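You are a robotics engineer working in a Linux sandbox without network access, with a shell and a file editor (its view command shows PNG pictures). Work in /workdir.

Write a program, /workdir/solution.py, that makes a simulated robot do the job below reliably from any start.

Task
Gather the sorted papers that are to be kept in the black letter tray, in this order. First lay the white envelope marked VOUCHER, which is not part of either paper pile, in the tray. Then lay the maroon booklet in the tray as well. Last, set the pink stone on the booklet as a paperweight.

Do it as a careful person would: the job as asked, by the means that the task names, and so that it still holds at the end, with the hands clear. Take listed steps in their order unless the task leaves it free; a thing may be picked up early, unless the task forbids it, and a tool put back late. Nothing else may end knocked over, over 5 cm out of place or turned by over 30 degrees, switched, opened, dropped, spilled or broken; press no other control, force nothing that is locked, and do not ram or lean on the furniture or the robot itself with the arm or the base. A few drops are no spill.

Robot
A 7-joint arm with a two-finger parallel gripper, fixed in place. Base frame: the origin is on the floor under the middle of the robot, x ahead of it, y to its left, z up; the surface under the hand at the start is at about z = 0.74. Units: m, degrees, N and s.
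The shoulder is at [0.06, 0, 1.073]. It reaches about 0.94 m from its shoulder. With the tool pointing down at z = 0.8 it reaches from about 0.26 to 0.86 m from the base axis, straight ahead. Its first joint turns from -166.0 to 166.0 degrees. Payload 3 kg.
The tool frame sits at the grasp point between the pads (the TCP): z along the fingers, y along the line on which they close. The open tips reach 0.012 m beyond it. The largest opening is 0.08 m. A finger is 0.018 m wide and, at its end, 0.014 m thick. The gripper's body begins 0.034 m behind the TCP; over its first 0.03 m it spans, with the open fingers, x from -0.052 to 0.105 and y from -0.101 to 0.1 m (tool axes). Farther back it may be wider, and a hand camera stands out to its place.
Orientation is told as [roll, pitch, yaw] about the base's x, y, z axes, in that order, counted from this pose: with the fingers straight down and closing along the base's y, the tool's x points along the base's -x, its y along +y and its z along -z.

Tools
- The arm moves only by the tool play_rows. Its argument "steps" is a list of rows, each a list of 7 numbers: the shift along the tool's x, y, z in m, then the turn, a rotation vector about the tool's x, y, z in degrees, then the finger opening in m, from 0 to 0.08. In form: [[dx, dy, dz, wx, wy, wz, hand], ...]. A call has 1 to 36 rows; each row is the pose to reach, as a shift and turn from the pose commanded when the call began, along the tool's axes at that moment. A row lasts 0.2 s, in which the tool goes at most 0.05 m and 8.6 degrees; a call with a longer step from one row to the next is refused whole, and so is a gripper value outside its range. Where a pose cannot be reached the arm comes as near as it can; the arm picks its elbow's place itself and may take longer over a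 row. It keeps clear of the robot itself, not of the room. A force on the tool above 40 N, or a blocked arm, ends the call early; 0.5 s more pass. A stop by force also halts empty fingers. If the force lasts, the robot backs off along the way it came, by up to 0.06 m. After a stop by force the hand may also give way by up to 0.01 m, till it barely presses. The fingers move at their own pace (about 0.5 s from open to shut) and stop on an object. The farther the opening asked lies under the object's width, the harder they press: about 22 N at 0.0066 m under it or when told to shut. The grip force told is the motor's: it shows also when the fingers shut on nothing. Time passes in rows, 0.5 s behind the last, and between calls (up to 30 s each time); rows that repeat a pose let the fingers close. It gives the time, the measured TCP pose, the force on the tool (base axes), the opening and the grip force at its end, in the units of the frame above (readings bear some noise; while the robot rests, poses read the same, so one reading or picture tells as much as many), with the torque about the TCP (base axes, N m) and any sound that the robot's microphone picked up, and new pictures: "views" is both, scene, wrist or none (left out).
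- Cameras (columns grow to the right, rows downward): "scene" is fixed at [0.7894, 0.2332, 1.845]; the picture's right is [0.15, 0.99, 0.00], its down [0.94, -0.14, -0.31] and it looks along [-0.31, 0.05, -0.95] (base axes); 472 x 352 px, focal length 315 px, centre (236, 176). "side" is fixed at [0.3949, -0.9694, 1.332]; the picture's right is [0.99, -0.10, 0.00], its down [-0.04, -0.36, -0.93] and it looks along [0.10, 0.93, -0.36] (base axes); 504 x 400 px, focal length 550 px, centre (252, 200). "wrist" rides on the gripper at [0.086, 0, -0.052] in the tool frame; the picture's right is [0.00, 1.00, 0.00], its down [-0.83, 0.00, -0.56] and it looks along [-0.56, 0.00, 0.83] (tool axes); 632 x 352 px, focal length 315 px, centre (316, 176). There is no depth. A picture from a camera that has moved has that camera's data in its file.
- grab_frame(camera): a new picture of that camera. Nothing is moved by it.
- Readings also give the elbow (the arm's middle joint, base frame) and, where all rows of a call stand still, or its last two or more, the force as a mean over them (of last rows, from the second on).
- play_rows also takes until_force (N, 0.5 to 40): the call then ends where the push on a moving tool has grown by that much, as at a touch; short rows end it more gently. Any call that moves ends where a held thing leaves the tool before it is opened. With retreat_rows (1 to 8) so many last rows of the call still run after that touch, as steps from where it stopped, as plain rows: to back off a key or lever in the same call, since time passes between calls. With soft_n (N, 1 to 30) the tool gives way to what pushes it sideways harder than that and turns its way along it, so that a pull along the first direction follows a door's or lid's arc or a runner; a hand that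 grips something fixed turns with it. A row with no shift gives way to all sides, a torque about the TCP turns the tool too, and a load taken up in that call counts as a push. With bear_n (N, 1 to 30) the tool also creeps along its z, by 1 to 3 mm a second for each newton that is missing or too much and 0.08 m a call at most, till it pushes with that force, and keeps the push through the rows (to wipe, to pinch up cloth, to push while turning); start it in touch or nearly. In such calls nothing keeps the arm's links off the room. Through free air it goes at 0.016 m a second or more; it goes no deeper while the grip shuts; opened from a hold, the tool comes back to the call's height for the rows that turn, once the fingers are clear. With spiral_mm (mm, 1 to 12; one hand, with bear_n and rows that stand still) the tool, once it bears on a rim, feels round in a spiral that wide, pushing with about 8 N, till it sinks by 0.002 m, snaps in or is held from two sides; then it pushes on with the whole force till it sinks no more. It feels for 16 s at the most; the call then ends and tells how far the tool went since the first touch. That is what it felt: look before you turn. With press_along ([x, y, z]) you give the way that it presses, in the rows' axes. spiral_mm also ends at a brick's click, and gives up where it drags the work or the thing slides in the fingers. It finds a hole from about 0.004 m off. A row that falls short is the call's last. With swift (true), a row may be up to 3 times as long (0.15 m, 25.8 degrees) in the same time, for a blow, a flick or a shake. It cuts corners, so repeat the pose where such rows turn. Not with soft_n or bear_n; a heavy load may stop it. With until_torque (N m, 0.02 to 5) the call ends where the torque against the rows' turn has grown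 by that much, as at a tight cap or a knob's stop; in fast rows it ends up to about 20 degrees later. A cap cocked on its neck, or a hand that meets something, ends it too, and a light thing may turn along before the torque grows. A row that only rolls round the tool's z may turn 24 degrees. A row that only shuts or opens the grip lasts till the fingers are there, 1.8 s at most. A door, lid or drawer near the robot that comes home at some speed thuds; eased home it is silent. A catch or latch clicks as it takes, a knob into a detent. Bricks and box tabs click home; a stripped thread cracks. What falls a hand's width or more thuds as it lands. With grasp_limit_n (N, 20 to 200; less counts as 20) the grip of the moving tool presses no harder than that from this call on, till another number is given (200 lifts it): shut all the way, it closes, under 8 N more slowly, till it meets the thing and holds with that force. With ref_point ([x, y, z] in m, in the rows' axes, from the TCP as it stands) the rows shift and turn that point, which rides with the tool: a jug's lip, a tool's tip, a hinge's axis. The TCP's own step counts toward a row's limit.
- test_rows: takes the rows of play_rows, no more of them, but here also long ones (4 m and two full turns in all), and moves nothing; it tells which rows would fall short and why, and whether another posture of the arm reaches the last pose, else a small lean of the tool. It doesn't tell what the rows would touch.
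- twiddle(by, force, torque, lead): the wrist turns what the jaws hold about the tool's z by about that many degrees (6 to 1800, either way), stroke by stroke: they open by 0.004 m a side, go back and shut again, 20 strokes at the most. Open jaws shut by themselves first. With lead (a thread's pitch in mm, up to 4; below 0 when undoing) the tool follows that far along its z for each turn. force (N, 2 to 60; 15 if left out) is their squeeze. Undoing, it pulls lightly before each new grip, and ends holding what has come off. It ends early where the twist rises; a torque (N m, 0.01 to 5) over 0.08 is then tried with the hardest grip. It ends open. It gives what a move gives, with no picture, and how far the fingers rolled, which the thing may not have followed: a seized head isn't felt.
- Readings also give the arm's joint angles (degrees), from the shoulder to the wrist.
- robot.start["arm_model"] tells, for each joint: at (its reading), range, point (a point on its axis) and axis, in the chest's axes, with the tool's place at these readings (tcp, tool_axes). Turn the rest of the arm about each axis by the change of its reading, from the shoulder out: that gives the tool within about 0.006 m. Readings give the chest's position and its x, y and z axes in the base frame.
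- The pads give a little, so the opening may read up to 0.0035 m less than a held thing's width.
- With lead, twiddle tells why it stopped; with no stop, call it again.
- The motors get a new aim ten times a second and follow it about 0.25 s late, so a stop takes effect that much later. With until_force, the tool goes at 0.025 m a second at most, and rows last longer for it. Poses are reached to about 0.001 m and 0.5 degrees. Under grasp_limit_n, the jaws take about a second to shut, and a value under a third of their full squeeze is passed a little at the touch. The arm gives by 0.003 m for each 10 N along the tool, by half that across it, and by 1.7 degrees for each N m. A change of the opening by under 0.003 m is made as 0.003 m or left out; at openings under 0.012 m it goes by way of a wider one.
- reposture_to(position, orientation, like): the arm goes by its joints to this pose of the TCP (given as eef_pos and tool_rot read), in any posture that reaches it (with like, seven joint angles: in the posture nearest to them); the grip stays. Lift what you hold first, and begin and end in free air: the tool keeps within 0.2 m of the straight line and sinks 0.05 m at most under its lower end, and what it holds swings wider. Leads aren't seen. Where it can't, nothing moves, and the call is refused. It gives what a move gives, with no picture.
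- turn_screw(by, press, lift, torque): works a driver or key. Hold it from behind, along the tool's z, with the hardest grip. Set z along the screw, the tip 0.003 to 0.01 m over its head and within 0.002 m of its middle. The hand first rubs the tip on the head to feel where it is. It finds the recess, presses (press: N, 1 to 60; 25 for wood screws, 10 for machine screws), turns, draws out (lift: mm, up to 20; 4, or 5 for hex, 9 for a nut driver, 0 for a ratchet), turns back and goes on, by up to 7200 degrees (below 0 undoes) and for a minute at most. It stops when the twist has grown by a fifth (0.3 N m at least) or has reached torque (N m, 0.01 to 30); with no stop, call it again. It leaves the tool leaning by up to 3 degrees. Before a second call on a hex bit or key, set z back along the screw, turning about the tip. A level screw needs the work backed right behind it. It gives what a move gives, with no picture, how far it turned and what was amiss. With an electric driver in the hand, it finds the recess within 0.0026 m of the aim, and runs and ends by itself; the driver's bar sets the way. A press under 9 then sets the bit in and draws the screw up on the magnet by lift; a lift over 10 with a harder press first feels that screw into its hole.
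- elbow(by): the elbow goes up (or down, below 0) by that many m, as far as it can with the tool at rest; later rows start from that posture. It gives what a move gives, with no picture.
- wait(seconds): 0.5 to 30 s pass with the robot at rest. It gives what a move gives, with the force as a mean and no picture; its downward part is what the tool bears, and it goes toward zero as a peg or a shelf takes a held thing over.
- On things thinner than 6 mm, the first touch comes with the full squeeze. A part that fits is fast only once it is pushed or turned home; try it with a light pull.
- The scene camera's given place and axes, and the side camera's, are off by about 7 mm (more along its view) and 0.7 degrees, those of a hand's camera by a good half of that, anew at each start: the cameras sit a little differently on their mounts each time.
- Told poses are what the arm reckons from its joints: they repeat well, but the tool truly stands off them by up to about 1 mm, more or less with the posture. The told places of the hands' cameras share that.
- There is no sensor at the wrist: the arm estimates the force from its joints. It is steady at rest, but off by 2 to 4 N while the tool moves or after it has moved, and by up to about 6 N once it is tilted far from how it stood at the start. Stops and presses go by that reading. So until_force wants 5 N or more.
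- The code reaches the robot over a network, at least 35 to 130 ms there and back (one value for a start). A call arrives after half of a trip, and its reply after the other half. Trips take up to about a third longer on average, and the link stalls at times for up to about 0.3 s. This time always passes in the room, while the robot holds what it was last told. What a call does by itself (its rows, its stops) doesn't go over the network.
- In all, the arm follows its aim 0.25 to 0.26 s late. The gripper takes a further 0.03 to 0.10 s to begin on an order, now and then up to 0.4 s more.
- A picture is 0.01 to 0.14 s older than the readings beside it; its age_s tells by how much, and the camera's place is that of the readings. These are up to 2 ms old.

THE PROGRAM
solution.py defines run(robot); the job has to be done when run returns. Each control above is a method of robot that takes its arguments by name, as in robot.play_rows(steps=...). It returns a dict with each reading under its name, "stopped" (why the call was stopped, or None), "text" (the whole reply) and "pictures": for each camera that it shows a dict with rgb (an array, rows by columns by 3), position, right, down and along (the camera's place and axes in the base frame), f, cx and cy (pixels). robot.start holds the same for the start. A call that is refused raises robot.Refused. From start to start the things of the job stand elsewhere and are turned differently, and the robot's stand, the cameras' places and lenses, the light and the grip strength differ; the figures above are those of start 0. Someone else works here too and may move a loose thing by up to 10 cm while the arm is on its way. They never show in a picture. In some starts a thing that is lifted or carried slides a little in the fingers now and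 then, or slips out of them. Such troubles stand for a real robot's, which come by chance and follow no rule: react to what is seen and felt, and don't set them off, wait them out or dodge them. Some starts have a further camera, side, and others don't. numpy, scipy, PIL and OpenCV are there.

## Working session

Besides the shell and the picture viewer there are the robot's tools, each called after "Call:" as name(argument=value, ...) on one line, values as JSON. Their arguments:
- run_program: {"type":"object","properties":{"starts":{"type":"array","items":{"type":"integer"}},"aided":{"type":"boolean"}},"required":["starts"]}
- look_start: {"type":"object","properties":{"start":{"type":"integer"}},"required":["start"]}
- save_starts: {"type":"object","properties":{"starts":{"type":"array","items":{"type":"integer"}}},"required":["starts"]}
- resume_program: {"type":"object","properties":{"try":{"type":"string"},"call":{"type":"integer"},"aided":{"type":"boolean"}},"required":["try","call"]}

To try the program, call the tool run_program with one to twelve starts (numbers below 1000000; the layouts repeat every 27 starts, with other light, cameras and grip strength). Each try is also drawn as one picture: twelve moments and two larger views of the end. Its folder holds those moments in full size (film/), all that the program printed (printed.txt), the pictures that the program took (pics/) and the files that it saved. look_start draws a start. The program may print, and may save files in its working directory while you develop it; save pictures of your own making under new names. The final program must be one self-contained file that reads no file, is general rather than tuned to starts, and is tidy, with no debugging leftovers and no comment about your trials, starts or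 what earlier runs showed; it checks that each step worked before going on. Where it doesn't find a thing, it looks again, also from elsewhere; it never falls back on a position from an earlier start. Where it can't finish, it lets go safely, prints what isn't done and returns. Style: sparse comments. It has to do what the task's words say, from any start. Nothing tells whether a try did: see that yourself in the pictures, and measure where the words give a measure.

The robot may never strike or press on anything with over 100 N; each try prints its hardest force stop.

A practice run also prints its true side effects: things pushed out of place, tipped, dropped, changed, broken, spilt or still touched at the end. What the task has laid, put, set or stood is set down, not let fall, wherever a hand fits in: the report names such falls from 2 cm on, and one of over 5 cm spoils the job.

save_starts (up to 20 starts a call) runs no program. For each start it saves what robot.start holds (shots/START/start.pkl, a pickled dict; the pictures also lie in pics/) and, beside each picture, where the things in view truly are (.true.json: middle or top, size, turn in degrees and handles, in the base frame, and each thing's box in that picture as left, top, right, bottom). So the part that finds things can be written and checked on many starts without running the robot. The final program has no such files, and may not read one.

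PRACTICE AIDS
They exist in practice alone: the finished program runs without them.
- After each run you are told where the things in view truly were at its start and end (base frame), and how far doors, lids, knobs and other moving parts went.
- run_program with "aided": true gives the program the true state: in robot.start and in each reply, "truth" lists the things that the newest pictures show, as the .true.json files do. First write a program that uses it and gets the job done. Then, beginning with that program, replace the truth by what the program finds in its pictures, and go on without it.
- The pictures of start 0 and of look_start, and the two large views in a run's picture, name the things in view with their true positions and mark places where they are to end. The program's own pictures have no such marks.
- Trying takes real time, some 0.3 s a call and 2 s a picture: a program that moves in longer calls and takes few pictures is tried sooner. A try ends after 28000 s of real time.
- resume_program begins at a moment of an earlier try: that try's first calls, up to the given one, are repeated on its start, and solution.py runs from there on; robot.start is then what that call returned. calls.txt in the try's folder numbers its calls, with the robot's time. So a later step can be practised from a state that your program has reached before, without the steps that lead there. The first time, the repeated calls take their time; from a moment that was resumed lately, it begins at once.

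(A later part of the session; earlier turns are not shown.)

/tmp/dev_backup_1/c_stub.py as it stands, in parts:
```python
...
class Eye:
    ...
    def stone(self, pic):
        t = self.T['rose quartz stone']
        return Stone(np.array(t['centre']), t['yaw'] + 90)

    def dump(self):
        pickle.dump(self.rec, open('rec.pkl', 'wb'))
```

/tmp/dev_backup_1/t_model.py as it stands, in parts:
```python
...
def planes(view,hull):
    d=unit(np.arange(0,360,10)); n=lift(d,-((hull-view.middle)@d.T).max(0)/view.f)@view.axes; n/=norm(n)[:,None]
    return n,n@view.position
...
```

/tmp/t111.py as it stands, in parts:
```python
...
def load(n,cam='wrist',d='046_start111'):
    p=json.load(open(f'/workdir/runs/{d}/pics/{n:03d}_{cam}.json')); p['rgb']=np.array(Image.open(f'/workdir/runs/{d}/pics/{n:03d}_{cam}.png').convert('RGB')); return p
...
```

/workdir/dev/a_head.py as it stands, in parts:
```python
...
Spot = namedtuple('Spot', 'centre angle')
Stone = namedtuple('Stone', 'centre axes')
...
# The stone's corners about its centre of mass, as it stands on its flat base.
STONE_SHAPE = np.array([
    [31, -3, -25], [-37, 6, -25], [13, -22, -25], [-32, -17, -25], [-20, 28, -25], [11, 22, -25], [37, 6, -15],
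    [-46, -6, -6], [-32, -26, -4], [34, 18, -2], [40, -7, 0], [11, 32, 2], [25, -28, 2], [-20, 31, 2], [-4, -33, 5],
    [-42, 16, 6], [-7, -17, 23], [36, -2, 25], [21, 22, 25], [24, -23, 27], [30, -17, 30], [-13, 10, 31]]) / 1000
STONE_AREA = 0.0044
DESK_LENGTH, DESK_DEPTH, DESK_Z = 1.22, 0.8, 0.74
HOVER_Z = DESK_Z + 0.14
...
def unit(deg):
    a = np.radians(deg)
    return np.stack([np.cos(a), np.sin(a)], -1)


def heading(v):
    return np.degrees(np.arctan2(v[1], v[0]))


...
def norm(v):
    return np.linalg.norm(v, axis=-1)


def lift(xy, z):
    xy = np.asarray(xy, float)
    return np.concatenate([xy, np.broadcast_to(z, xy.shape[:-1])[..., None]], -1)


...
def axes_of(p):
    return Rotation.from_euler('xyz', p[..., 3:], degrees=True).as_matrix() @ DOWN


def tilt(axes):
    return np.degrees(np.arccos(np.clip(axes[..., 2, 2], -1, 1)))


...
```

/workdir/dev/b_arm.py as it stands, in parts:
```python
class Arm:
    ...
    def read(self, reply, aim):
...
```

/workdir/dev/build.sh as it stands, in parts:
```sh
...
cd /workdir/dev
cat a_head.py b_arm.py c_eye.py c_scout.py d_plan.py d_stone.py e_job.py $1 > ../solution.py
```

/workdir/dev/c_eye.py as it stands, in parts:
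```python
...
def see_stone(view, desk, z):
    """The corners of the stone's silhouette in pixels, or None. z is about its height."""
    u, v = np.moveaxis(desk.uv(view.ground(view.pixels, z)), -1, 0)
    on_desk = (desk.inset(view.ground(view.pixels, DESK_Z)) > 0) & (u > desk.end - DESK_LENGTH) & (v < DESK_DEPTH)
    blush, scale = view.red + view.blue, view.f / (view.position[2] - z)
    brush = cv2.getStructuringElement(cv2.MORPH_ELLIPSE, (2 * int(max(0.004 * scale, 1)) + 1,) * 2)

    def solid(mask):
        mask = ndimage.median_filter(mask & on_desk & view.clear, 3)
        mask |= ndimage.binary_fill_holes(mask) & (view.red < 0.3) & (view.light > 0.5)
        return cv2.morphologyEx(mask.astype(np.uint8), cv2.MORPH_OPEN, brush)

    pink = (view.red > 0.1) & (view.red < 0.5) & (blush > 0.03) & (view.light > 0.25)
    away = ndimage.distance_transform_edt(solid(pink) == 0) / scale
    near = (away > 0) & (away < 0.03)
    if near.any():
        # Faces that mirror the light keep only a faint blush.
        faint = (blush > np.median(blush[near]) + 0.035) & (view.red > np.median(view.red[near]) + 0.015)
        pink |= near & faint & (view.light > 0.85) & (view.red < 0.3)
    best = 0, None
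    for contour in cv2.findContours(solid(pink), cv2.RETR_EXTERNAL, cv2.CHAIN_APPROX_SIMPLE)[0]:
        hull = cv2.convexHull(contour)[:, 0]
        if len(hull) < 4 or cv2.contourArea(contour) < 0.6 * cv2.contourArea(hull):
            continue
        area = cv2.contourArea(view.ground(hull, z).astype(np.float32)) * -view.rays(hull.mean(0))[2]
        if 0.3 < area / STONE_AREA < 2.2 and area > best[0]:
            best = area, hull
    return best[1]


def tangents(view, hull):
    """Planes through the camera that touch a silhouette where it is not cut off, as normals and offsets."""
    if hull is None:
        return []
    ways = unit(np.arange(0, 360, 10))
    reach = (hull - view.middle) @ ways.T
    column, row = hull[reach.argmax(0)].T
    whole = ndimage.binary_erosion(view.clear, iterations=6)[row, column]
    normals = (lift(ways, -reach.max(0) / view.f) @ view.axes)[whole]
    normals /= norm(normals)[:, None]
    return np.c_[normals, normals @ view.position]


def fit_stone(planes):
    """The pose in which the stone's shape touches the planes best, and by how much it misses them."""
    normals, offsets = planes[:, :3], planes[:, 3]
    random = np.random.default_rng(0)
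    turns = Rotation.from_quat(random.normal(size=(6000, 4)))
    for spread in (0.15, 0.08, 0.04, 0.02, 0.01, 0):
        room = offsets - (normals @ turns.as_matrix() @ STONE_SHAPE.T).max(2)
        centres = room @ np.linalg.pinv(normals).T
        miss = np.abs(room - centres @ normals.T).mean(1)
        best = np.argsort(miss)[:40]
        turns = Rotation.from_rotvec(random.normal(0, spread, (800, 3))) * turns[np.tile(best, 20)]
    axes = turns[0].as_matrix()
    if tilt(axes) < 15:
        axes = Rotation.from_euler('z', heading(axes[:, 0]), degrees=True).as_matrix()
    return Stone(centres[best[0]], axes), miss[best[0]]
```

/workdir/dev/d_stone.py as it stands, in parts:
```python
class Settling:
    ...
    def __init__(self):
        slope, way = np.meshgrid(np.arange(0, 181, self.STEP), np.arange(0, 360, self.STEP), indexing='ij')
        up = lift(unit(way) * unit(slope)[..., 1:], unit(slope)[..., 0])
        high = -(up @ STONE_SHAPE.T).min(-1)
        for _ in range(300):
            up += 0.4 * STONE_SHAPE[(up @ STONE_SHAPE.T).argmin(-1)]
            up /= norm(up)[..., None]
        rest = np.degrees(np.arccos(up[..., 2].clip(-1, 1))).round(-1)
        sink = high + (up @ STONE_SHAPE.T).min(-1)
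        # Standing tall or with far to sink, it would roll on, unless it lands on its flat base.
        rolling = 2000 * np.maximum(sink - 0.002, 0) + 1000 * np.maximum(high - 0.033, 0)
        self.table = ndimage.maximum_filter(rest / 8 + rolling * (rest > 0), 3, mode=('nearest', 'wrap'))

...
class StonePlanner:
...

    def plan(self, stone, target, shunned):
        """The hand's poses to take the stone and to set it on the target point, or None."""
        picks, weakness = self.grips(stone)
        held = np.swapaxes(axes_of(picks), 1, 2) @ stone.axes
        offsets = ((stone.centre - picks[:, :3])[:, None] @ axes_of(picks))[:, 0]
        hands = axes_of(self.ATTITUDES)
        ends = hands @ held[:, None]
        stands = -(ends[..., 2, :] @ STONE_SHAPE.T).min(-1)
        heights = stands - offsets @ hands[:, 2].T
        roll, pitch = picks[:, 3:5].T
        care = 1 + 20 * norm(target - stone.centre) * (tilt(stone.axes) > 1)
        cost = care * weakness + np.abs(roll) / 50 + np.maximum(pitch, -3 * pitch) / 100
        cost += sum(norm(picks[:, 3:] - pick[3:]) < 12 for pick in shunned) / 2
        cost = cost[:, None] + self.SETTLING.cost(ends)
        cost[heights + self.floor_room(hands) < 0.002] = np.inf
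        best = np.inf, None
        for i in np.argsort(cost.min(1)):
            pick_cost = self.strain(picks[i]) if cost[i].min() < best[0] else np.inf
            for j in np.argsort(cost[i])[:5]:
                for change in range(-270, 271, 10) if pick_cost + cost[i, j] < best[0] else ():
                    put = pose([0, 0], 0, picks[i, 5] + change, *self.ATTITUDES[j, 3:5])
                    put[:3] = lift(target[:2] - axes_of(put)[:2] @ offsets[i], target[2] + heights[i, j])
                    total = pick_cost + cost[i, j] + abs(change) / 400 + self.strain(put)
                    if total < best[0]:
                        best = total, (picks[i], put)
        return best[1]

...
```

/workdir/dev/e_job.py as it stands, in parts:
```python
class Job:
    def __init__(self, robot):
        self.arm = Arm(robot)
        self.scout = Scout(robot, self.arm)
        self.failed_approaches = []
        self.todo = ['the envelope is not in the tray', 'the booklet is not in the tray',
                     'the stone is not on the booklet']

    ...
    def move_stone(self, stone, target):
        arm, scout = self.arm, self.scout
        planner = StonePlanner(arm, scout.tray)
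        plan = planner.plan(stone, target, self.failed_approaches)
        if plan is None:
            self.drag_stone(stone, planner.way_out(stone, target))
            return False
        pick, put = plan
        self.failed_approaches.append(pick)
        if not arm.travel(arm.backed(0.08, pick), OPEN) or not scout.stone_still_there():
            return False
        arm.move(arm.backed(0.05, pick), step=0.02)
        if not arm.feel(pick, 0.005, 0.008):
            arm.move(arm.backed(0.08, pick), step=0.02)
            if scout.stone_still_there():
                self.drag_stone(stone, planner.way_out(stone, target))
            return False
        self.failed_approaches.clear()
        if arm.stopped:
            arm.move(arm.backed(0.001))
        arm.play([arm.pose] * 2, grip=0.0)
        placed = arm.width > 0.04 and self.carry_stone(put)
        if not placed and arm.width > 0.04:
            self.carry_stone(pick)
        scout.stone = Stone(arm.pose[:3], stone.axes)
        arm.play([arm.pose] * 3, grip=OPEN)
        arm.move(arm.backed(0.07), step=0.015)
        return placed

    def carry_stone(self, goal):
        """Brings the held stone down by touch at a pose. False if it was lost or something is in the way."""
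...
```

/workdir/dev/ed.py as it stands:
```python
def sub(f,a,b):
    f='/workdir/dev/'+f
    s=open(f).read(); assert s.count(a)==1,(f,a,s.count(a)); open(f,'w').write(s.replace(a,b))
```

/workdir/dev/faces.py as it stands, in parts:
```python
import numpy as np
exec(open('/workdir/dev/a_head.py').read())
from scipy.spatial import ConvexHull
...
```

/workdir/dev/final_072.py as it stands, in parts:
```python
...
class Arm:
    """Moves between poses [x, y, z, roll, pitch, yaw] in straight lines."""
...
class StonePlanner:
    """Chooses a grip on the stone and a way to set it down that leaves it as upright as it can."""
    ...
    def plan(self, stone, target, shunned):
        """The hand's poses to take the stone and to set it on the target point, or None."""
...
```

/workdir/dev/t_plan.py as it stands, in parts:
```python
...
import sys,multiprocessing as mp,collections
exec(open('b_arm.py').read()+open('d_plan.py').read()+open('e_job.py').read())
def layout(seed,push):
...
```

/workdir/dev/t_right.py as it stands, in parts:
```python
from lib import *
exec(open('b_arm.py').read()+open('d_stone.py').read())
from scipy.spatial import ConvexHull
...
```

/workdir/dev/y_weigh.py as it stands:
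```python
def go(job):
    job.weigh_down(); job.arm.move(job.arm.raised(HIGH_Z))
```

```bash
cd /workdir && python3 dev/stonedata.py 'runs/06[3456789]_*' 'runs/071_*' 'runs/07[34]_*' 'runs/058_*' | cut -c1-60 && cat > dev/t_bundle.py <<'E'
import sys, pickle, numpy as np
exec(''.join(open('/workdir/dev/%s.py' % n).read() for n in 'a_head b_arm c_eye'.split()))
from scipy.sparse import lil_matrix
from scipy.spatial import ConvexHull
ALL = pickle.load(open('/tmp/stonedata.pkl', 'rb'))
OFF = np.array([.003, 0, -.003])
rng = np.random.default_rng(0)
D = []
seen = {}
for d in ALL:
    t = d['t']; key = (tuple(t['centre']), t['tilt'], t['yaw'])
    seen[key] = seen.get(key, 0) + 1
    if seen[key] > 2 or (t['tilt'] < 3 and rng.random() < 0.6): continue
    # seed: rotation with the true tilt and centre
    N = 20000; way = rng.uniform(0, 360, N) if t['tilt'] != 136 else rng.normal(32, 4, N)
    R = Rotation.from_euler('ZYZ', np.c_[rng.uniform(0, 360, N), np.full(N, t['tilt']), 180 - way], degrees=True).as_matrix()
    def res(P, R): return P[:, 3] - (P[:, :3] @ R @ (STONE_SHAPE + OFF).T).max(-1) - P[:, :3] @ t['centre']
    ms = np.array([np.abs(res(P, R) + 0.0006).mean(1) for P in d['views']]); i = np.minimum(ms, 0.002).sum(0).argmin()
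    views = [P for P, m in zip(d['views'], ms[:, i]) if m < 0.0017]
    if len(views) > 1: D.append(dict(d, P=np.vstack(views), R=Rotation.from_matrix(R[i])))
print(len(D))
V0 = STONE_SHAPE.copy(); nv = len(V0)
def unpack(x): return x[:3 * nv].reshape(-1, 3), x[3 * nv], x[3 * nv + 1:].reshape(-1, 6)
def fun(x):
    V, bias, X = unpack(x); out = []
    for d, p in zip(D, X):
        R = (Rotation.from_rotvec(p[:3]) * d['R']).as_matrix(); c = d['t']['centre'] + R @ OFF + p[3:]; P = d['P']
        out.append(P[:, 3] + bias - (P[:, :3] @ R @ V.T).max(1) - P[:, :3] @ c)
        onz = 0.74 < d['t']['centre'][2] < 0.785 and d['t']['tilt'] > 5
        low = np.sort(c[2] - p[5] + V @ R[2])[:3]
        out.append(np.r_[p[3:] * 1.0, (np.cos(np.radians(d['t']['tilt'])) - R[2, 2]) / max(np.sin(np.radians(d['t']['tilt'])), .2) * 0.06, R[2, :2] * 0.06 * (d['t']['tilt'] < 3),
                         (low - 0.74) * 1.0 * (onz and abs(low[0] - 0.74) < 0.003)])
    out.append((V - V0).ravel() * 0.25); out.append((V[:6, 2] + 0.025) * 20)
    return np.concatenate(out)
x = np.r_[V0.ravel(), 0.0006, np.zeros(6 * len(D))]
S = lil_matrix((len(fun(x)), len(x)), dtype=int); S[:, :3 * nv + 1] = 1; r = 0
for k, d in enumerate(D):
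    n = len(d['P']) + 9; S[r:r + n, 3 * nv + 1 + 6 * k:3 * nv + 7 + 6 * k] = 1; r += n
print('before', np.abs(fun(x)).mean())
sc = np.r_[np.full(3 * nv + 1, 0.001), np.tile([.03, .03, .03, .001, .001, .001], len(D))]
fit = optimize.least_squares(fun, x, jac_sparsity=S, loss='soft_l1', f_scale=0.0006, x_scale=sc, max_nfev=60)
V, bias, X = unpack(fit.x); print('after', np.abs(fit.fun).mean(), 'bias', bias)
print(np.c_[V * 1000, (V - V0) * 1000].round(1))
pickle.dump((V, bias, [(d, (Rotation.from_rotvec(p[:3]) * d['R']).as_matrix(), p[3:]) for d, p in zip(D, X)]), open('/tmp/bundle.pkl', 'wb'))
for d, p in zip(D, X):
    R = (Rotation.from_rotvec(p[:3]) * d['R']).as_matrix()
    if d['t']['tilt'] > 5: print(f"{d['t']['tilt']}:{tilt(R):.0f}/{heading(R[2]):.0f}", end=' ')
E
time python3 dev/t_bundle.py
```

```text
146 [0, 0, 0, 0, 0, 0, 0, 0, 0, 0, 0, 0, 0, 0, 0, 0, 0, 0, 0
{'name': 'rose quartz stone', 'centre': [0.361, 0.329, 0.778
73
before 0.0009992866115541156
after 0.0005748962699739205 bias 0.0009043205006462219
[[ 21.9 -18.9 -25.   -9.1 -15.9   0. ]
 [-38.2   6.7 -25.   -1.2   0.7   0. ]
 [ -4.4 -26.7 -25.  -17.4  -4.7   0. ]
 [-30.6 -17.4 -25.    1.4  -0.4   0. ]
 [-19.6  29.  -25.    0.4   1.    0. ]
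 [  9.3  23.7 -25.   -1.7   1.7  -0. ]
 [ 33.5   4.4 -25.9  -3.5  -1.6 -10.9]
 [-46.7  -6.4  -3.9  -0.7  -0.4   2.1]
 [-32.7 -26.1  -3.7  -0.7  -0.1   0.3]
 [ 35.6  17.8  -3.9   1.6  -0.2  -1.9]
 [ 40.1  -7.4   5.1   0.1  -0.4   5.1]
 [ 12.3  32.6   1.7   1.3   0.6  -0.3]
 [ 23.4 -28.7   1.8  -1.6  -0.7  -0.2]
 [-18.8  32.3   1.6   1.2   1.3  -0.4]
 [ -3.  -33.3   5.2   1.   -0.3   0.2]
 [-41.7  16.5   6.3   0.3   0.5   0.3]
 [ -3.9 -19.8  22.4   3.1  -2.8  -0.6]
 [ 32.9  11.3  21.6  -3.1  13.3  -3.4]
 [ 19.4  21.5  26.6  -1.6  -0.5   1.6]
 [ 26.3 -21.6  28.6   2.3   1.4   1.6]
 [ 35.2  -7.4  25.7   5.2   9.6  -4.3]
 [-10.7  10.7  31.    2.3   0.7  -0. ]]
147:149/39 136:135/34 136:136/35 175:171/-147 96:96/142 136:135/36 58:58/16 79:79/95 103:103/101 74:74/144 128:128/-70 85:85/-88 111:111/-91 128:128/-77 85:85/-91 131:131/-167 74:73/145 79:79/95 79:79/94 175:173/-149 85:85/-88 70:70/-104 70:70/-98 136:138/38 136:136/43 136:136/42 136:136/40 103:103/101 79:80/94 79:80/98 136:136/40 136:134/37 58:58/14 149:149/41 136:135/39 136:136/40 136:135/40 136:135/39 136:135/39 136:136/39 136:136/39 136:136/37 136:136/40 136:135/40 136:136/38 136:135/38 136:136/41 103:103/101 
real	0m43.971s
user	0m41.418s
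sys	0m2.133s
```

```bash
cd /workdir && cat > dev/t_bundle2.py <<'E'
import sys, pickle, numpy as np
exec(''.join(open('/workdir/dev/%s.py' % n).read() for n in 'a_head b_arm c_eye'.split()))
from scipy.sparse import lil_matrix
V, bias, L = pickle.load(open('/tmp/bundle.pkl', 'rb'))
OFF = np.array([.003, 0, -.003])
D = [dict(d, R=Rotation.from_matrix(R)) for d, R, p in L]; X = np.array([np.r_[0, 0, 0, p] for d, R, p in L])
def body(X):
    out = []
    for d, p in zip(D, X):
        R = (Rotation.from_rotvec(p[:3]) * d['R']).as_matrix(); c = d['t']['centre'] + R @ OFF + p[3:]; P = d['P']
        out.append(np.c_[P[:, :3] @ R, P[:, 3] - P[:, :3] @ c])
    return np.vstack(out)
def solve(V0, bias, X, nfev=40):
    nv = len(V0); base = V0[:, 2] < -0.0245
    def unpack(x): return x[:3 * nv].reshape(-1, 3), x[3 * nv], x[3 * nv + 1:].reshape(-1, 6)
    def fun(x):
        V, bias, X = unpack(x); out = []
        Rs = (Rotation.from_rotvec(X[:, :3]) * Rotation.concatenate([d['R'] for d in D])).as_matrix()
        for d, p, R in zip(D, X, Rs):
            c = d['t']['centre'] + R @ OFF + p[3:]; P = d['P']; tl = d['t']['tilt']
            out.append(P[:, 3] + bias - (P[:, :3] @ R @ V.T).max(1) - P[:, :3] @ c)
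            low = np.sort(c[2] - p[5] + V @ R[2])[:3]
            out.append(np.r_[p[3:], (np.cos(np.radians(tl)) - R[2, 2]) / max(np.sin(np.radians(tl)), .2) * 0.06, R[2, :2] * 0.06 * (tl < 3), (low - 0.74) * (tl > 5 and abs(low[0] - 0.74) < 0.003)])
        out.append((V - V0).ravel() * 0.15); out.append((V[base, 2] + 0.025) * 30)
        return np.concatenate(out)
    x = np.r_[V0.ravel(), bias, X.ravel()]
    S = lil_matrix((len(fun(x)), len(x)), dtype=int); S[:, :3 * nv + 1] = 1; r = 0
    for k, d in enumerate(D):
        n = len(d['P']) + 9; S[r:r + n, 3 * nv + 1 + 6 * k:3 * nv + 7 + 6 * k] = 1; r += n
    sc = np.r_[np.full(3 * nv + 1, 0.001), np.tile([.03, .03, .03, .001, .001, .001], len(D))]
    fit = optimize.least_squares(fun, x, jac_sparsity=S, loss='soft_l1', f_scale=0.0006, x_scale=sc, max_nfev=nfev)
    return unpack(fit.x)
def cost(V, B, bias):
    r = B[:, 3] + bias - (B[:, :3] @ V.T).max(1); return np.sqrt(1 + (r / 0.0006) ** 2).mean(), r
V[V[:, 2] < -0.0245, 2] = -0.025
rng = np.random.default_rng(0)
for rnd in range(4):
    B = body(X)
    for _ in range(2):
        c0, r = cost(V, B, bias); cur = (B[:, :3] @ V.T).max(1)
        a, b, c = V[rng.integers(len(V), size=(3, 12000))]; w = rng.dirichlet([1, 1, 1], 12000)
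        cand = w[:, :1] * a + w[:, 1:2] * b + w[:, 2:] * c + rng.normal(0, 0.004, (12000, 3)); cand[:, 2] = np.maximum(cand[:, 2], -0.025)
        g = np.array([np.sqrt(1 + ((B[:, 3] + bias - np.maximum(cur, B[:, :3] @ p)) / 0.0006) ** 2).mean() for p in cand])
        V = np.vstack([V, cand[g.argmin()]]); print('add', (cand[g.argmin()] * 1000).round(), round(c0 - g.min(), 4))
    V, bias, X = solve(V, bias, X); B = body(X); c0, r = cost(V, B, bias)
    loss = np.array([cost(np.delete(V, i, 0), B, bias)[0] - c0 for i in range(len(V))])
    print(rnd, len(V), round(c0, 4), 'mean', np.abs(r).mean(), 'bias', bias, np.sort(loss)[:5].round(4))
    if loss.min() < 0.002: V = np.delete(V, loss.argmin(), 0)
print((V[np.argsort(V[:, 2].round(4))] * 1000).round(1).tolist())
pickle.dump((V, bias, [(d, (Rotation.from_rotvec(p[:3]) * d['R']).as_matrix(), p[3:]) for d, p in zip(D, X)]), open('/tmp/bundle2.pkl', 'wb'))
E
time python3 dev/t_bundle2.py
```

```text
add [ 34.   4. -25.] 0.0054
add [-42.   2. -18.] 0.004
0 24 1.4951 mean 0.0005795101831714544 bias 0.0008775098147613505 [0.0067 0.0086 0.01   0.0108 0.0212]
add [24. 22. 20.] 0.0046
add [-28.  26. -15.] 0.0035
1 26 1.4791 mean 0.0005657963522144057 bias 0.00095262011342528 [0.0074 0.009  0.0105 0.0115 0.0118]
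add [-17.  32. -16.] 0.0033
add [-44.  10.   3.] 0.0033
2 28 1.4617 mean 0.000551028868226005 bias 0.000963869096453664 [0.0067 0.0089 0.0109 0.0124 0.0144]
add [-12.  33.  -5.] 0.002
add [ 31. -17.  28.] 0.0015
3 30 1.4542 mean 0.0005446506101260763 bias 0.0009308450923471539 [0.0051 0.0067 0.0074 0.008  0.0117]
[[21.5, -18.9, -25.0], [-37.6, 7.1, -25.0], [-4.6, -26.4, -25.0], [-30.6, -16.9, -25.0], [-20.5, 28.1, -25.0], [8.1, 24.1, -25.0], [33.3, 6.0, -25.0], [33.5, 2.9, -25.0], [-42.1, 4.1, -18.8], [-19.0, 31.4, -17.7], [-34.5, 23.2, -5.4], [35.8, 17.6, -3.7], [-32.4, -26.2, -3.5], [-46.3, -7.4, -3.4], [-10.1, 33.4, -1.9], [23.5, -28.8, 2.1], [12.6, 32.6, 2.2], [-43.7, 12.5, 3.9], [-19.4, 31.2, 4.8], [40.0, -7.7, 5.5], [-3.0, -33.2, 5.5], [-39.6, 17.2, 9.2], [22.7, 23.4, 18.8], [-3.1, -21.2, 22.1], [32.9, 10.7, 22.2], [35.5, -6.4, 25.4], [30.7, -16.3, 27.9], [18.1, 20.4, 28.2], [25.7, -21.9, 28.9], [-10.9, 10.2, 31.4]]
real	0m49.632s
user	0m49.614s
sys	0m0.332s
```

```bash
cd /workdir && cat > dev/t_pose2.py <<'E'
import sys, pickle, numpy as np
exec(''.join(open('/workdir/dev/%s.py' % n).read() for n in 'a_head b_arm c_eye'.split()))
from multiprocessing import Pool
D = pickle.load(open('/tmp/stonedata.pkl', 'rb'))
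V22 = pickle.load(open('/tmp/bundle.pkl', 'rb'))[0].round(3); V22[:, 2] = np.maximum(V22[:, 2], -0.025)
V30 = pickle.load(open('/tmp/bundle2.pkl', 'rb'))[0].round(3)
def fit(planes, V, bias, sunk=0.0, rest=0.0):
    normals, offsets = planes[:, :3], planes[:, 3] + bias
    random = np.random.default_rng(0)
    turns = Rotation.from_quat(random.normal(size=(6000, 4)))
    for spread in (0.15, 0.08, 0.04, 0.02, 0.01, 0):
        shapes = turns.as_matrix() @ V.T
        room = offsets - (normals @ shapes).max(2)
        centres = room @ np.linalg.pinv(normals).T
        miss = np.abs(room - centres @ normals.T).mean(1)
        low = np.sort(shapes[:, 2], 1)
        best = np.argsort(miss + sunk * np.maximum(DESK_Z - 0.002 - centres[:, 2] - low[:, 0], 0) + rest * (low[:, 2] - low[:, 0]))[:40]
        turns = Rotation.from_rotvec(random.normal(0, spread, (800, 3))) * turns[np.tile(best, 20)]
    return turns[0].as_matrix(), centres[best[0]], miss[best[0]]
VAR = dict(old=(STONE_SHAPE, 0), oldb=(STONE_SHAPE, 0.0008), v22=(V22, 0.0009), v30=(V30, 0.0009), v22s=(V22, 0.0009, 0.1), v30s=(V30, 0.0009, 0.1), v22sr=(V22, 0.0009, 0.1, 0.05), v30sr=(V30, 0.0009, 0.1, 0.05))
def one(d):
    out = []
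    for nviews in (2, 3):
        P = np.vstack(d['views'][-3:][:nviews])
        for k, a in VAR.items():
            R, c, m = fit(P, *a); out.append((tilt(R) - d['t']['tilt'], m, norm(c - R @ [.003, 0, -.003] - d['t']['centre'])))
    return out
with Pool(4) as p: A = np.array(p.map(one, D))
lying = np.array([d['t']['tilt'] > 5 for d in D])
for i, k in enumerate([f'{n}:{k}' for n in (2, 3) for k in VAR]):
    for name, s in (('lying', lying), ('upright', ~lying)):
        e = np.abs(A[s, i, 0]); ok = A[s, i, 1] < 0.0012
        print(f'{k:8} {name:7} n {s.sum()} accepted {ok.sum()} err>10: {(e[ok] > 10).sum()} med {np.median(e):.1f} p90 {np.percentile(e[ok], 90):.1f} max {e[ok].max():.0f} miss {1000*np.median(A[s, i, 1]):.2f} pos {1000*np.percentile(A[s, i, 2][ok], 90):.1f}', end=' | ')
    print()
E
nproc; time OMP_NUM_THREADS=1 OPENBLAS_NUM_THREADS=1 python3 dev/t_pose2.py
```

```text
2
2:old    lying   n 67 accepted 66 err>10: 23 med 5.4 p90 29.7 max 65 miss 0.84 pos 4.9 | 2:old    upright n 79 accepted 79 err>10: 8 med 3.0 p90 9.3 max 63 miss 0.57 pos 3.4 | 
2:oldb   lying   n 67 accepted 67 err>10: 3 med 3.5 p90 6.4 max 35 miss 0.78 pos 3.6 | 2:oldb   upright n 79 accepted 78 err>10: 5 med 3.0 p90 8.2 max 16 miss 0.82 pos 3.3 | 
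2:v22    lying   n 67 accepted 67 err>10: 1 med 1.1 p90 3.2 max 17 miss 0.47 pos 3.5 | 2:v22    upright n 79 accepted 79 err>10: 2 med 2.5 p90 5.5 max 162 miss 0.58 pos 2.8 | 
2:v30    lying   n 67 accepted 67 err>10: 0 med 2.4 p90 4.4 max 9 miss 0.47 pos 3.3 | 2:v30    upright n 79 accepted 79 err>10: 3 med 2.3 p90 7.9 max 166 miss 0.60 pos 2.9 | 
2:v22s   lying   n 67 accepted 66 err>10: 0 med 1.0 p90 2.9 max 5 miss 0.47 pos 3.3 | 2:v22s   upright n 79 accepted 79 err>10: 0 med 2.1 p90 4.6 max 10 miss 0.59 pos 2.8 | 
2:v30s   lying   n 67 accepted 67 err>10: 0 med 1.8 p90 3.8 max 6 miss 0.47 pos 3.1 | 2:v30s   upright n 79 accepted 79 err>10: 0 med 1.9 p90 4.3 max 10 miss 0.61 pos 2.8 | 
2:v22sr  lying   n 67 accepted 66 err>10: 1 med 0.8 p90 2.5 max 10 miss 0.50 pos 3.3 | 2:v22sr  upright n 79 accepted 79 err>10: 0 med 1.0 p90 2.8 max 9 miss 0.60 pos 2.7 | 
2:v30sr  lying   n 67 accepted 66 err>10: 1 med 1.4 p90 2.6 max 10 miss 0.49 pos 3.1 | 2:v30sr  upright n 79 accepted 79 err>10: 0 med 1.6 p90 3.4 max 9 miss 0.62 pos 2.6 | 
3:old    lying   n 67 accepted 61 err>10: 23 med 4.2 p90 29.2 max 31 miss 1.00 pos 3.2 | 3:old    upright n 79 accepted 78 err>10: 5 med 2.8 p90 7.8 max 12 miss 0.57 pos 3.4 | 
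3:oldb   lying   n 67 accepted 63 err>10: 0 med 2.3 p90 5.2 max 8 miss 0.90 pos 2.7 | 3:oldb   upright n 79 accepted 78 err>10: 5 med 3.0 p90 8.2 max 16 miss 0.82 pos 3.2 | 
3:v22    lying   n 67 accepted 65 err>10: 0 med 0.9 p90 3.4 max 6 miss 0.58 pos 2.7 | 3:v22    upright n 79 accepted 79 err>10: 0 med 2.4 p90 4.5 max 10 miss 0.58 pos 2.7 | 
3:v30    lying   n 67 accepted 65 err>10: 0 med 1.3 p90 3.3 max 6 miss 0.56 pos 2.6 | 3:v30    upright n 79 accepted 79 err>10: 1 med 2.3 p90 7.3 max 10 miss 0.60 pos 2.8 | 
3:v22s   lying   n 67 accepted 65 err>10: 0 med 0.8 p90 2.8 max 6 miss 0.58 pos 2.7 | 3:v22s   upright n 79 accepted 79 err>10: 0 med 2.1 p90 4.3 max 8 miss 0.59 pos 2.7 | 
3:v30s   lying   n 67 accepted 65 err>10: 0 med 1.5 p90 3.1 max 5 miss 0.56 pos 2.6 | 3:v30s   upright n 79 accepted 79 err>10: 0 med 1.9 p90 3.8 max 9 miss 0.61 pos 2.6 | 
3:v22sr  lying   n 67 accepted 65 err>10: 0 med 0.7 p90 1.4 max 10 miss 0.61 pos 2.7 | 3:v22sr  upright n 79 accepted 79 err>10: 0 med 0.9 p90 2.6 max 8 miss 0.60 pos 2.7 | 
3:v30sr  lying   n 67 accepted 65 err>10: 0 med 1.3 p90 2.6 max 9 miss 0.58 pos 2.6 | 3:v30sr  upright n 79 accepted 79 err>10: 0 med 1.4 p90 3.3 max 8 miss 0.62 pos 2.6 | 
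real	2m56.366s
user	5m21.588s
sys	0m22.497s
```

```bash
cd /workdir/dev && python3 - <<'E'
import pickle, numpy as np, textwrap
from ed import sub
from scipy.spatial import ConvexHull
V = pickle.load(open('/tmp/bundle.pkl', 'rb'))[0].round(3); V[:, 2] = np.maximum(V[:, 2], -0.025)
H = ConvexHull(V); vol = np.abs(np.linalg.det(V[H.simplices])); print('centroid', 1000 * (V[H.simplices].sum(1) / 4 * vol[:, None]).sum(0) / vol.sum(), len(H.vertices))
V = V[np.argsort(V[:, 2], kind='stable')]
items = [str([int(round(1000 * a)) for a in v]).replace(' ', '_') for v in V]
txt = textwrap.fill(', '.join(items) + '])_/_1000', 120, initial_indent='    ', subsequent_indent='    ', break_on_hyphens=False).replace('_', ' ')
s = open('a_head.py').read()
i, j = s.index('STONE_SHAPE = np.array([\n') + len('STONE_SHAPE = np.array([\n'), s.index('STONE_AREA')
open('a_head.py', 'w').write(s[:i] + txt + '\n' + s[j:]); print(txt)
sub('c_eye.py', """    return np.c_[normals, normals @ view.position]
""", """    return np.c_[normals, normals @ view.position + STONE_FRINGE]
""")
sub('a_head.py', "STONE_AREA = 0.0044\n", "STONE_AREA, STONE_FRINGE = 0.0044, 0.0009\n")
sub('c_eye.py', """        room = offsets - (normals @ turns.as_matrix() @ STONE_SHAPE.T).max(2)
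""", """        shapes = turns.as_matrix() @ STONE_SHAPE.T
        room = offsets - (normals @ shapes).max(2)
""")
sub('c_eye.py', """        best = np.argsort(miss)[:40]
""", """        sunk = np.maximum(DESK_Z - 0.002 - centres[:, 2] - shapes[:, 2].min(1), 0)
        best = np.argsort(miss + sunk / 10)[:40]
""")
E
cat > t_cmp.py <<'E'
import numpy as np, pickle, types
def load(src):
    m = types.ModuleType('m'); exec(src, m.__dict__); return m
old = load(open('/workdir/dev/final_072.py').read())
new = load(''.join(open('/workdir/dev/%s.py' % n).read() for n in 'a_head b_arm c_eye c_scout d_plan d_stone e_job'.split()))
st = pickle.load(open('/workdir/runs/073_start207/rec.pkl', 'rb'))[0]['reply']
np.set_printoptions(suppress=True, precision=3, linewidth=200)
for m in (old, new):
    arm = m.Arm(types.SimpleNamespace(start=st)); pl = m.StonePlanner(arm, m.Spot(np.array([0.394, 0.367]), 47.0))
    for xy in ([0.35, 0.783], [0.383, 0.746], [0.312, 0.746], [0.6, 0.1]):
        s = m.Stone(np.r_[xy, 0.80], m.Rotation.from_euler('z', 50, degrees=True).as_matrix())
        p = pl.plan(s, np.array([0.357, 0.33, 0.75]), []); print(p[0], p[1], np.ptp(m.STONE_SHAPE @ s.axes.T @ m.axes_of(p[0]), axis=0)[1].round(4))
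    for tl, way in ((136, 38), (149, 40), (175, -147), (103, 101), (79, 95), (58, 15), (85, -88), (128, -73), (111, -91), (74, 144), (96, 142), (131, -167), (70, -100)):
        o = []
        for yaw in (0, 90, 180, 270):
            R = m.Rotation.from_euler('ZYZ', [yaw, tl, 180 - way], degrees=True).as_matrix()
            s = m.Stone(np.r_[0.64, 0.09, 0.74 - (m.STONE_SHAPE @ R[2]).min()], R)
            p = pl.plan(s, np.array([0.654, 0.089, 0.74]), [])
            if p is None: o.append('none'); continue
            e = m.axes_of(p[1]) @ m.axes_of(p[0]).T @ R; o.append(f'{m.tilt(e):.0f}/{m.heading(e[2]):.0f}')
        print(tl, way, o)
E
python3 t_cmp.py
```

```text
centroid [-0.23648957  0.58149122 -0.61727776] 22
    [22, -19, -25], [-38, 7, -25], [-4, -27, -25], [-31, -17, -25], [-20, 29, -25], [9, 24, -25], [33, 4, -25],
    [-47, -6, -4], [-33, -26, -4], [36, 18, -4], [12, 33, 2], [23, -29, 2], [-19, 32, 2], [40, -7, 5], [-3, -33, 5],
    [-42, 16, 6], [-4, -20, 22], [33, 11, 22], [35, -7, 26], [19, 22, 27], [26, -22, 29], [-11, 11, 31]]) / 1000
[  0.35    0.782   0.801   0.     30.    229.683] [  0.356   0.33    0.776   0.     30.    129.683] 0.0651
[  0.383   0.745   0.801   0.     25.    229.595] [  0.356   0.33    0.776   0.     25.    119.595] 0.0651
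[  0.312   0.746   0.8     0.      5.    228.342] [  0.357   0.33    0.775   0.      5.    228.342] 0.0654
[ 0.601  0.1    0.803  0.    10.    50.493] [ 0.358  0.33   0.778  0.    10.    50.493] 0.0649
136 38 ['105/100', '102/95', '102/95', '105/100']
149 40 ['125/66', '125/66', '125/66', '125/66']
175 -147 ['112/-148', '104/-150', '130/-76', '104/-150']
103 101 ['65/134', '37/83', '37/83', '37/83']
79 95 ['20/49', '21/45', '31/72', '21/45']
58 15 ['1/118', '0/121', '1/-29', '1/-80']
85 -88 ['26/-56', '26/-56', '39/-72', '32/-60']
128 -73 ['89/-86', '89/-86', '91/-86', '91/-83']
111 -91 ['43/-68', '43/-68', '46/-61', '68/-108']
74 144 ['12/137', '5/-171', '5/-171', '8/125']
96 142 ['27/139', '27/123', '27/170', '27/123']
131 -167 ['72/-121', '72/-121', '69/-120', '70/145']
70 -100 ['15/-71', '15/-71', '19/-82', '19/-77']
[  0.35    0.783   0.8     0.     30.    229.683] [  0.357   0.33    0.775   0.     30.    129.683] 0.0661
[  0.383   0.746   0.801   0.     25.    229.595] [  0.357   0.33    0.776   0.     25.    129.595] 0.0661
[  0.312   0.746   0.8     0.      5.    231.342] [  0.357   0.33    0.775   0.      5.    231.342] 0.0656
[ 0.6    0.1    0.801  0.    10.    50.493] [ 0.357  0.33   0.776  0.    10.    50.493] 0.0659
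136 38 ['122/68', '123/68', '123/69', '123/69']
149 40 ['122/69', '122/72', '122/72', '122/69']
175 -147 ['106/-163', '103/-169', '128/-65', '102/-169']
103 101 ['41/73', '42/76', '42/76', '42/76']
79 95 ['24/51', '24/51', '31/72', '24/51']
58 15 ['1/118', '0/121', '1/-29', '1/-80']
85 -88 ['26/-57', '26/-57', '34/-76', '29/-59']
128 -73 ['90/-86', '90/-86', '91/-89', '90/-86']
111 -91 ['45/-68', '45/-68', '46/-61', '46/-63']
74 144 ['12/137', '5/-171', '6/148', '8/125']
96 142 ['30/133', '27/123', '27/170', '27/123']
131 -167 ['73/-118', '73/-118', '70/-118', '73/-118']
70 -100 ['17/-75', '17/-75', '17/-75', '17/-75']
```

```bash
cd /workdir/dev && python3 - <<'E'
from ed import sub
sub('d_stone.py', '''    def plan(self, stone, target, shunned):
        """The hand's poses to take the stone and to set it on the target point, or None."""
''', '''    def plan(self, stone, target, shunned, turns):
        """The hand's poses to take the stone and to set it on the target point, or None.

        Shunned are picks that failed; turns are pairs of ways up, from which and to which it was turned before.
        """
''')
sub('d_stone.py', '''        cost = cost[:, None] + self.SETTLING.cost(ends)
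''', '''        cost = cost[:, None] + self.SETTLING.cost(ends)
        cost += 4 * sum(ends[..., 2, :] @ after > 0.97 for before, after in turns if before @ stone.axes[2] > 0.97)
''')
sub('e_job.py', "        self.failed_approaches = []\n", "        self.failed_approaches, self.turns = [], []\n")
sub('e_job.py', "planner.plan(stone, target, self.failed_approaches)", "planner.plan(stone, target, self.failed_approaches, self.turns)")
sub('e_job.py', '''        if not placed and arm.width > 0.04:
            self.carry_stone(pick)
''', '''        if not placed and arm.width > 0.04:
            self.carry_stone(pick)
        if placed and tilt(stone.axes) > 1:
            self.turns.append((stone.axes[2], (axes_of(put) @ axes_of(pick).T @ stone.axes)[2]))
''')
E
cd /workdir && python3 dev/mkresume.py 073_start207 y_weigh.py
```

```text
(no output)
```

Call:
resume_program(try="072_start207", call=188, aided=true)

```text
start 207: the program ran to its end; ended at 693 s after 215 calls; force stops 0; side effects: none; picture: runs/075_start207/film.png
truly, at the start (base frame, m): voucher envelope middle [0.817, 0.015, 0.741], turned 74.0 degrees; letter tray top [0.394, 0.367, 0.744], turned 137.0 degrees; maroon booklet middle [0.578, 0.11, 0.742], turned -174.0 degrees; rose quartz stone middle [0.348, 0.782, 0.803], turned -40.0 degrees
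truly, at the end (base frame, m): voucher envelope middle [0.363, 0.335, 0.745], turned -43.0 degrees; letter tray top [0.395, 0.365, 0.744], turned 137.0 degrees; maroon booklet middle [0.357, 0.33, 0.747], turned 47.0 degrees; rose quartz stone middle [0.361, 0.333, 0.778], turned 138.0 degrees; letter tray middle [0.395, 0.365, 0.772], turned 137.0 degrees
truly, parts that move: button of the front black pen slides from 0 (shut) to 6 (open) mm: -0 at the start, -0 to -0 on the way, -0 at the end; closet side desk drawer slides from 0 (shut) to 300 (open) mm: 0 at the start, 0 to 0 on the way, 0 at the end; button of the side black pen slides from 0 (shut) to 6 (open) mm: -0 at the start, -0 to -0 on the way, -0 at the end
```

```bash
cd /workdir && grep -v -E "find booklet|find_tray|feel" runs/075_start207/log.txt | cut -c1-170 | head -90
```

```text
 find_stone -> [-0.213  0.346] foot 0.741 tilt 148 err [0.7 0.4 0.8] -1 pics 4 #20
   plan [  0.371   0.606   0.775 -15.      5.     36.803] [  0.655   0.087   0.773 -15.     -5.     36.803]
     ~ stone [0.001 0.    0.084] 0 z 0.848 tilt 149 #29
     ~ stone [ 0.285 -0.517  0.   ] -3 z 0.848 tilt 140 #30
     ~ stone [ 0.    -0.002 -0.084] 0 z 0.764 tilt 142 #31
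   carry_stone [  0.655   0.087   0.773 -15.     -5.     36.803] -> True w 0.0632 q [ 26.  37. -16. 122. -10.  13. -13.] #31
   ~ stone [-0.002  0.    -0.001] -3 z 0.763 tilt 136 #32
 move_stone [-0.213  0.346] foot 0.741 tilt 148 -> True w 0.0801 q [ 29.  26. -19. 127. -12.  19. -12.] #33
 find_stone -> [0.354 0.182] foot 0.740 tilt 135 err [-0.1 -0.5  0.2] -1 pics 3 #50
   plan [ 0.652  0.088  0.771 10.     5.    39.299] [  0.654   0.09    0.773 -15.     15.     39.299]
     ~ stone [0.    0.    0.025] 1 z 0.788 tilt 136 #59
     ~ stone [0.004 0.    0.005] 10 z 0.793 tilt 123 #60
     ~ stone [ 0.001  0.    -0.025] 0 z 0.768 tilt 123 #61
   carry_stone [  0.654   0.09    0.773 -15.     15.     39.299] -> True w 0.065 q [ 28.  41. -16. 109. -15.  40. -14.] #61
   ~ stone [ 0.002 -0.008 -0.003] -5 z 0.765 tilt 132 #62
   ~ stone [ 0.    -0.004 -0.002] -1 z 0.763 tilt 136 #63
 move_stone [0.354 0.182] foot 0.740 tilt 135 -> True w 0.0801 q [ 30.  34. -16. 108. -15.  48. -14.] #63
 find_stone -> [0.367 0.179] foot 0.740 tilt 136 err [ 0.5 -0.6  0.3] 0 pics 3 #80
   plan [ 0.658  0.075  0.771 15.    -5.    47.079] [  0.654   0.09    0.774 -20.     15.     47.079]
     ~ stone [0.001 0.001 0.027] 4 z 0.79 tilt 136 #89
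     ~ stone [-0.001  0.011  0.005] 21 z 0.795 tilt 120 #90
     ~ stone [-0.001  0.001 -0.025] 0 z 0.77 tilt 120 #91
   carry_stone [  0.654   0.09    0.774 -20.     15.     47.079] -> True w 0.0653 q [ 41.  42. -29. 114. -10.  31. -22.] #91
   ~ stone [ 0.002 -0.011 -0.004] -15 z 0.766 tilt 131 #92
   ~ stone [ 0.003 -0.006 -0.003] 0 z 0.763 tilt 136 #93
 move_stone [0.367 0.179] foot 0.740 tilt 136 -> True w 0.0801 q [ 46.  34. -31. 115. -13.  39. -21.] #93
 find_stone -> [0.372 0.178] foot 0.740 tilt 135 err [ 0.1 -0.3  0.4] -1 pics 3 #110
   plan [ 0.664  0.075  0.773 15.    40.    70.686] [  0.652   0.082   0.79  -25.    -20.    120.686]
     ~ stone [0.008 0.013 0.   ] 1 z 0.763 tilt 136 #119
     STOP #119 stopped in row 3: the held thing left the tool; the commanded pose is now the measured one
   carry_stone [  0.652   0.082   0.79  -25.    -20.    120.686] -> False w 0.0 q [ 16.  52.  -2.  77. -21.  88. -43.] #119
   ~ stone [ 0.015 -0.01   0.007] 16 z 0.77 tilt 148 #120
   ~ stone [-0.018  0.008 -0.006] 8 z 0.764 tilt 149 #121
 move_stone [0.372 0.178] foot 0.740 tilt 135 -> False w 0.0796 q [ 18.  57.  -2.  60. -20. 100. -46.] #121
 find_stone -> [0.367 0.189] foot 0.740 tilt 152 err [ 0.   0.  -0.1] 3 pics 3 #130
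   plan [ 0.665  0.083  0.771 15.     0.    71.709] [  0.653   0.089   0.772 -20.      0.     51.709]
     ~ stone [0.    0.    0.026] 0 z 0.79 tilt 149 #139
     ~ stone [-0.009  0.003  0.003] -21 z 0.793 tilt 121 #140
     ~ stone [ 0.     0.001 -0.024] 1 z 0.769 tilt 121 #141
   carry_stone [  0.653   0.089   0.772 -20.      0.     51.709] -> True w 0.065 q [ 42.  41. -29. 123.  11.  10. -42.] #141
   ~ stone [ 0.003 -0.008 -0.004] -7 z 0.765 tilt 131 #142
   ~ stone [ 0.002 -0.006 -0.002] -3 z 0.763 tilt 136 #143
 move_stone [0.367 0.189] foot 0.740 tilt 152 -> True w 0.0801 q [ 52.  31. -38. 128.   7.  15. -38.] #143
 find_stone -> [0.371 0.179] foot 0.740 tilt 135 err [ 0.4 -0.4  0.1] -1 pics 3 #162
   plan [ 0.664  0.077  0.773 15.    40.    67.866] [  0.652   0.083   0.79  -25.    -20.    117.866]
     ~ stone [-0.001 -0.001  0.04 ] 0 z 0.803 tilt 135 #171
     ~ stone [-0.002  0.022  0.003] 22 z 0.806 tilt 66 #172
     ~ stone [-0.001  0.    -0.023] 0 z 0.783 tilt 66 #173
   carry_stone [  0.652   0.083   0.79  -25.    -20.    117.866] -> True w 0.066 q [ -46.   50.   46.  124.  -16.   10. -112.] #173
   ~ stone [-0.001 -0.014 -0.001] -5 z 0.782 tilt 48 #174
   ~ stone [-0.009 -0.032 -0.014] -11 z 0.768 tilt 0 #175
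 move_stone [0.371 0.179] foot 0.740 tilt 135 -> True w 0.0801 q [ -59.   43.   56.  130.  -14.   16. -113.] #175
 find_stone -> [0.38  0.146] foot 0.740 tilt 0 err [-1.2 -1.1  0. ] 0 pics 2 #189
   plan [ 0.645  0.043  0.765  0.    10.    50.165] [ 0.359  0.33   0.775  0.    10.    50.165]
     ~ stone [0.    0.    0.094] 0 z 0.862 tilt 0 #200
     ~ stone [-0.286  0.286  0.   ] 0 z 0.862 tilt 0 #201
     ~ stone [ 0.     0.001 -0.084] 0 z 0.778 tilt 0 #202
   carry_stone [ 0.359  0.33   0.775  0.    10.    50.165] -> True w 0.0642 q [ 75.  25. -24. 139.  21.  30. -17.] #202
 move_stone [0.38  0.146] foot 0.740 tilt 0 -> True w 0.0801 q [ 78.  15. -29. 138.  12.  39. -10.] #204
 find_stone -> [-0.025  0.145] foot 0.751 tilt 0 err [ 0.4 -0.7  1. ] 0 pics 2 #212
```

```bash
cd /workdir && cat > dev/t_rest.py <<'E'
import numpy as np, collections
exec(open('/workdir/dev/a_head.py').read())
slope, way = np.meshgrid(np.arange(0, 181, 3), np.arange(0, 360, 3), indexing='ij')
for T in (1e-5, 0.0003, 0.0006, 0.001):
    up = lift(unit(way) * unit(slope)[..., 1:], unit(slope)[..., 0])
    for _ in range(500):
        up += 0.4 * special.softmax(-up @ STONE_SHAPE.T / T, -1) @ STONE_SHAPE
        up /= norm(up)[..., None]
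    U = up.reshape(-1, 3); w = np.sin(np.radians(slope)).ravel(); left = np.ones(len(U), bool); out = []
    while left.any():
        u = U[np.flatnonzero(left)[0]]; m = left & (U @ u > 0.997); left &= ~m; u = U[m].mean(0); u /= norm(u)
        out.append((np.degrees(np.arccos(u[2])), heading(u), 100 * w[m].sum() / w.sum()))
    print(T, ' '.join(f'{a:.0f}/{b:.0f}({c:.1f})' for a, b, c in sorted(out) if c > 0.1))
E
python3 dev/t_rest.py; grep -h -o -E "plan .*|find_stone.*tilt [0-9]+" runs/075_start207/log.txt | wc -l
```

```text
1e-05 0/-178(17.4) 60/16(1.2) 71/-100(2.6) 71/-118(4.9) 74/76(0.2) 76/144(7.3) 79/97(5.5) 79/-175(1.8) 79/80(5.7) 84/-88(2.8) 86/-55(5.2) 100/-167(2.5) 101/-124(3.7) 103/100(2.3) 114/-88(2.9) 124/66(4.6) 128/-75(7.3) 139/32(14.5) 145/36(0.2) 149/41(0.6) 155/50(0.2) 173/-150(6.4)
0.0003 0/-177(17.4) 59/17(1.2) 71/-117(4.9) 71/-100(2.6) 76/144(7.3) 79/97(5.5) 79/-175(1.8) 79/82(5.9) 84/-89(2.8) 87/-56(5.3) 100/-167(2.5) 101/-124(3.7) 103/99(2.3) 118/-84(0.1) 127/-75(10.0) 130/56(0.3) 133/49(0.1) 135/41(0.3) 139/32(19.2) 174/-152(6.4)
0.0006 0/-177(17.4) 59/19(1.1) 71/-116(4.9) 72/-100(2.6) 76/143(7.3) 79/-176(1.8) 79/97(9.4) 79/91(0.4) 79/86(1.7) 84/-89(5.2) 86/-86(0.1) 87/-82(0.3) 87/-75(0.6) 88/-67(0.9) 88/-64(0.2) 88/-61(0.9) 99/-167(2.4) 101/-123(3.9) 103/98(2.1) 127/-75(10.2) 134/47(0.1) 139/33(19.7) 176/-163(6.2)
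0.001 0/-177(17.5) 57/21(0.6) 59/22(0.2) 71/-113(4.8) 72/-101(2.8) 76/143(7.3) 78/-177(1.7) 79/96(12.0) 80/90(0.3) 84/-90(5.2) 88/-89(1.6) 90/-64(0.2) 90/-81(0.4) 90/-74(0.1) 90/-70(0.2) 98/-167(2.3) 100/-121(3.9) 104/96(1.0) 123/-80(0.1) 127/-75(10.2) 130/59(0.1) 136/45(0.1) 140/34(20.9) 144/38(0.6) 149/43(3.0) 155/50(0.8) 162/53(0.3) 167/55(0.3) 175/64(0.1) 179/134(0.1)
15
```

```bash
cd /workdir/dev && python3 - <<'E'
from ed import sub
sub('d_stone.py', '''        for _ in range(300):
            up += 0.4 * STONE_SHAPE[(up @ STONE_SHAPE.T).argmin(-1)]
''', '''        for _ in range(300):
            # Rolled with rounded edges, so that faces on which it would barely stay don't count.
            up += 0.4 * special.softmax(-up @ STONE_SHAPE.T / 0.0005, -1) @ STONE_SHAPE
''')
E
sed -i 's/\[\]); print/[], *([[]] if m is new else [])); print/; s/0.74\]), \[\])$/0.74]), [], *([[]] if m is new else []))/; s/for m in (old, new)/for m in (new,)/' t_cmp.py && time python3 t_cmp.py; cd /workdir && python3 dev/mkresume.py 073_start207 y_weigh.py
```

```text
[  0.35    0.783   0.8     0.     30.    229.683] [  0.357   0.33    0.775   0.     30.    129.683] 0.0661
[  0.383   0.746   0.801   0.     25.    229.595] [  0.357   0.33    0.776   0.     25.    129.595] 0.0661
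[  0.312   0.746   0.8     0.      5.    231.342] [  0.357   0.33    0.775   0.      5.    231.342] 0.0656
[ 0.6    0.1    0.801  0.    10.    50.493] [ 0.357  0.33   0.776  0.    10.    50.493] 0.0659
136 38 ['72/10', '70/11', '70/11', '70/11']
149 40 ['138/36', '138/36', '138/36', '138/36']
175 -147 ['106/-163', '103/-169', '128/-65', '102/-169']
103 101 ['41/73', '42/76', '42/76', '42/76']
79 95 ['24/51', '24/51', '31/72', '24/51']
58 15 ['1/118', '0/121', '1/-29', '1/-80']
85 -88 ['26/-57', '26/-57', '34/-76', '29/-59']
128 -73 ['90/-86', '90/-86', '91/-89', '90/-86']
111 -91 ['45/-68', '45/-68', '46/-61', '46/-63']
74 144 ['12/137', '5/-171', '6/148', '8/125']
96 142 ['30/133', '27/123', '27/170', '27/123']
131 -167 ['73/-118', '73/-118', '70/-118', '73/-118']
70 -100 ['17/-75', '17/-75', '17/-75', '17/-75']
real	0m17.056s
user	0m20.884s
sys	0m1.830s
```

Call:
resume_program(try="072_start207", call=188, aided=true)

```text
start 207: the program ran to its end; ended at 648 s after 188 calls; force stops 0; side effects: none; picture: runs/076_start207/film.png
truly, at the start (base frame, m): voucher envelope middle [0.817, 0.015, 0.741], turned 74.0 degrees; letter tray top [0.394, 0.367, 0.744], turned 137.0 degrees; maroon booklet middle [0.578, 0.11, 0.742], turned -174.0 degrees; rose quartz stone middle [0.348, 0.782, 0.803], turned -40.0 degrees
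truly, at the end (base frame, m): voucher envelope middle [0.363, 0.335, 0.745], turned -43.0 degrees; letter tray top [0.395, 0.365, 0.744], turned 137.0 degrees; maroon booklet middle [0.357, 0.33, 0.747], turned 47.0 degrees; rose quartz stone middle [0.355, 0.329, 0.778], turned -50.0 degrees; letter tray middle [0.395, 0.365, 0.772], turned 137.0 degrees
truly, parts that move: button of the front black pen slides from 0 (shut) to 6 (open) mm: -0 at the start, -0 to -0 on the way, -0 at the end; closet side desk drawer slides from 0 (shut) to 300 (open) mm: 0 at the start, 0 to 0 on the way, 0 at the end; button of the side black pen slides from 0 (shut) to 6 (open) mm: -0 at the start, -0 to -0 on the way, -0 at the end
```

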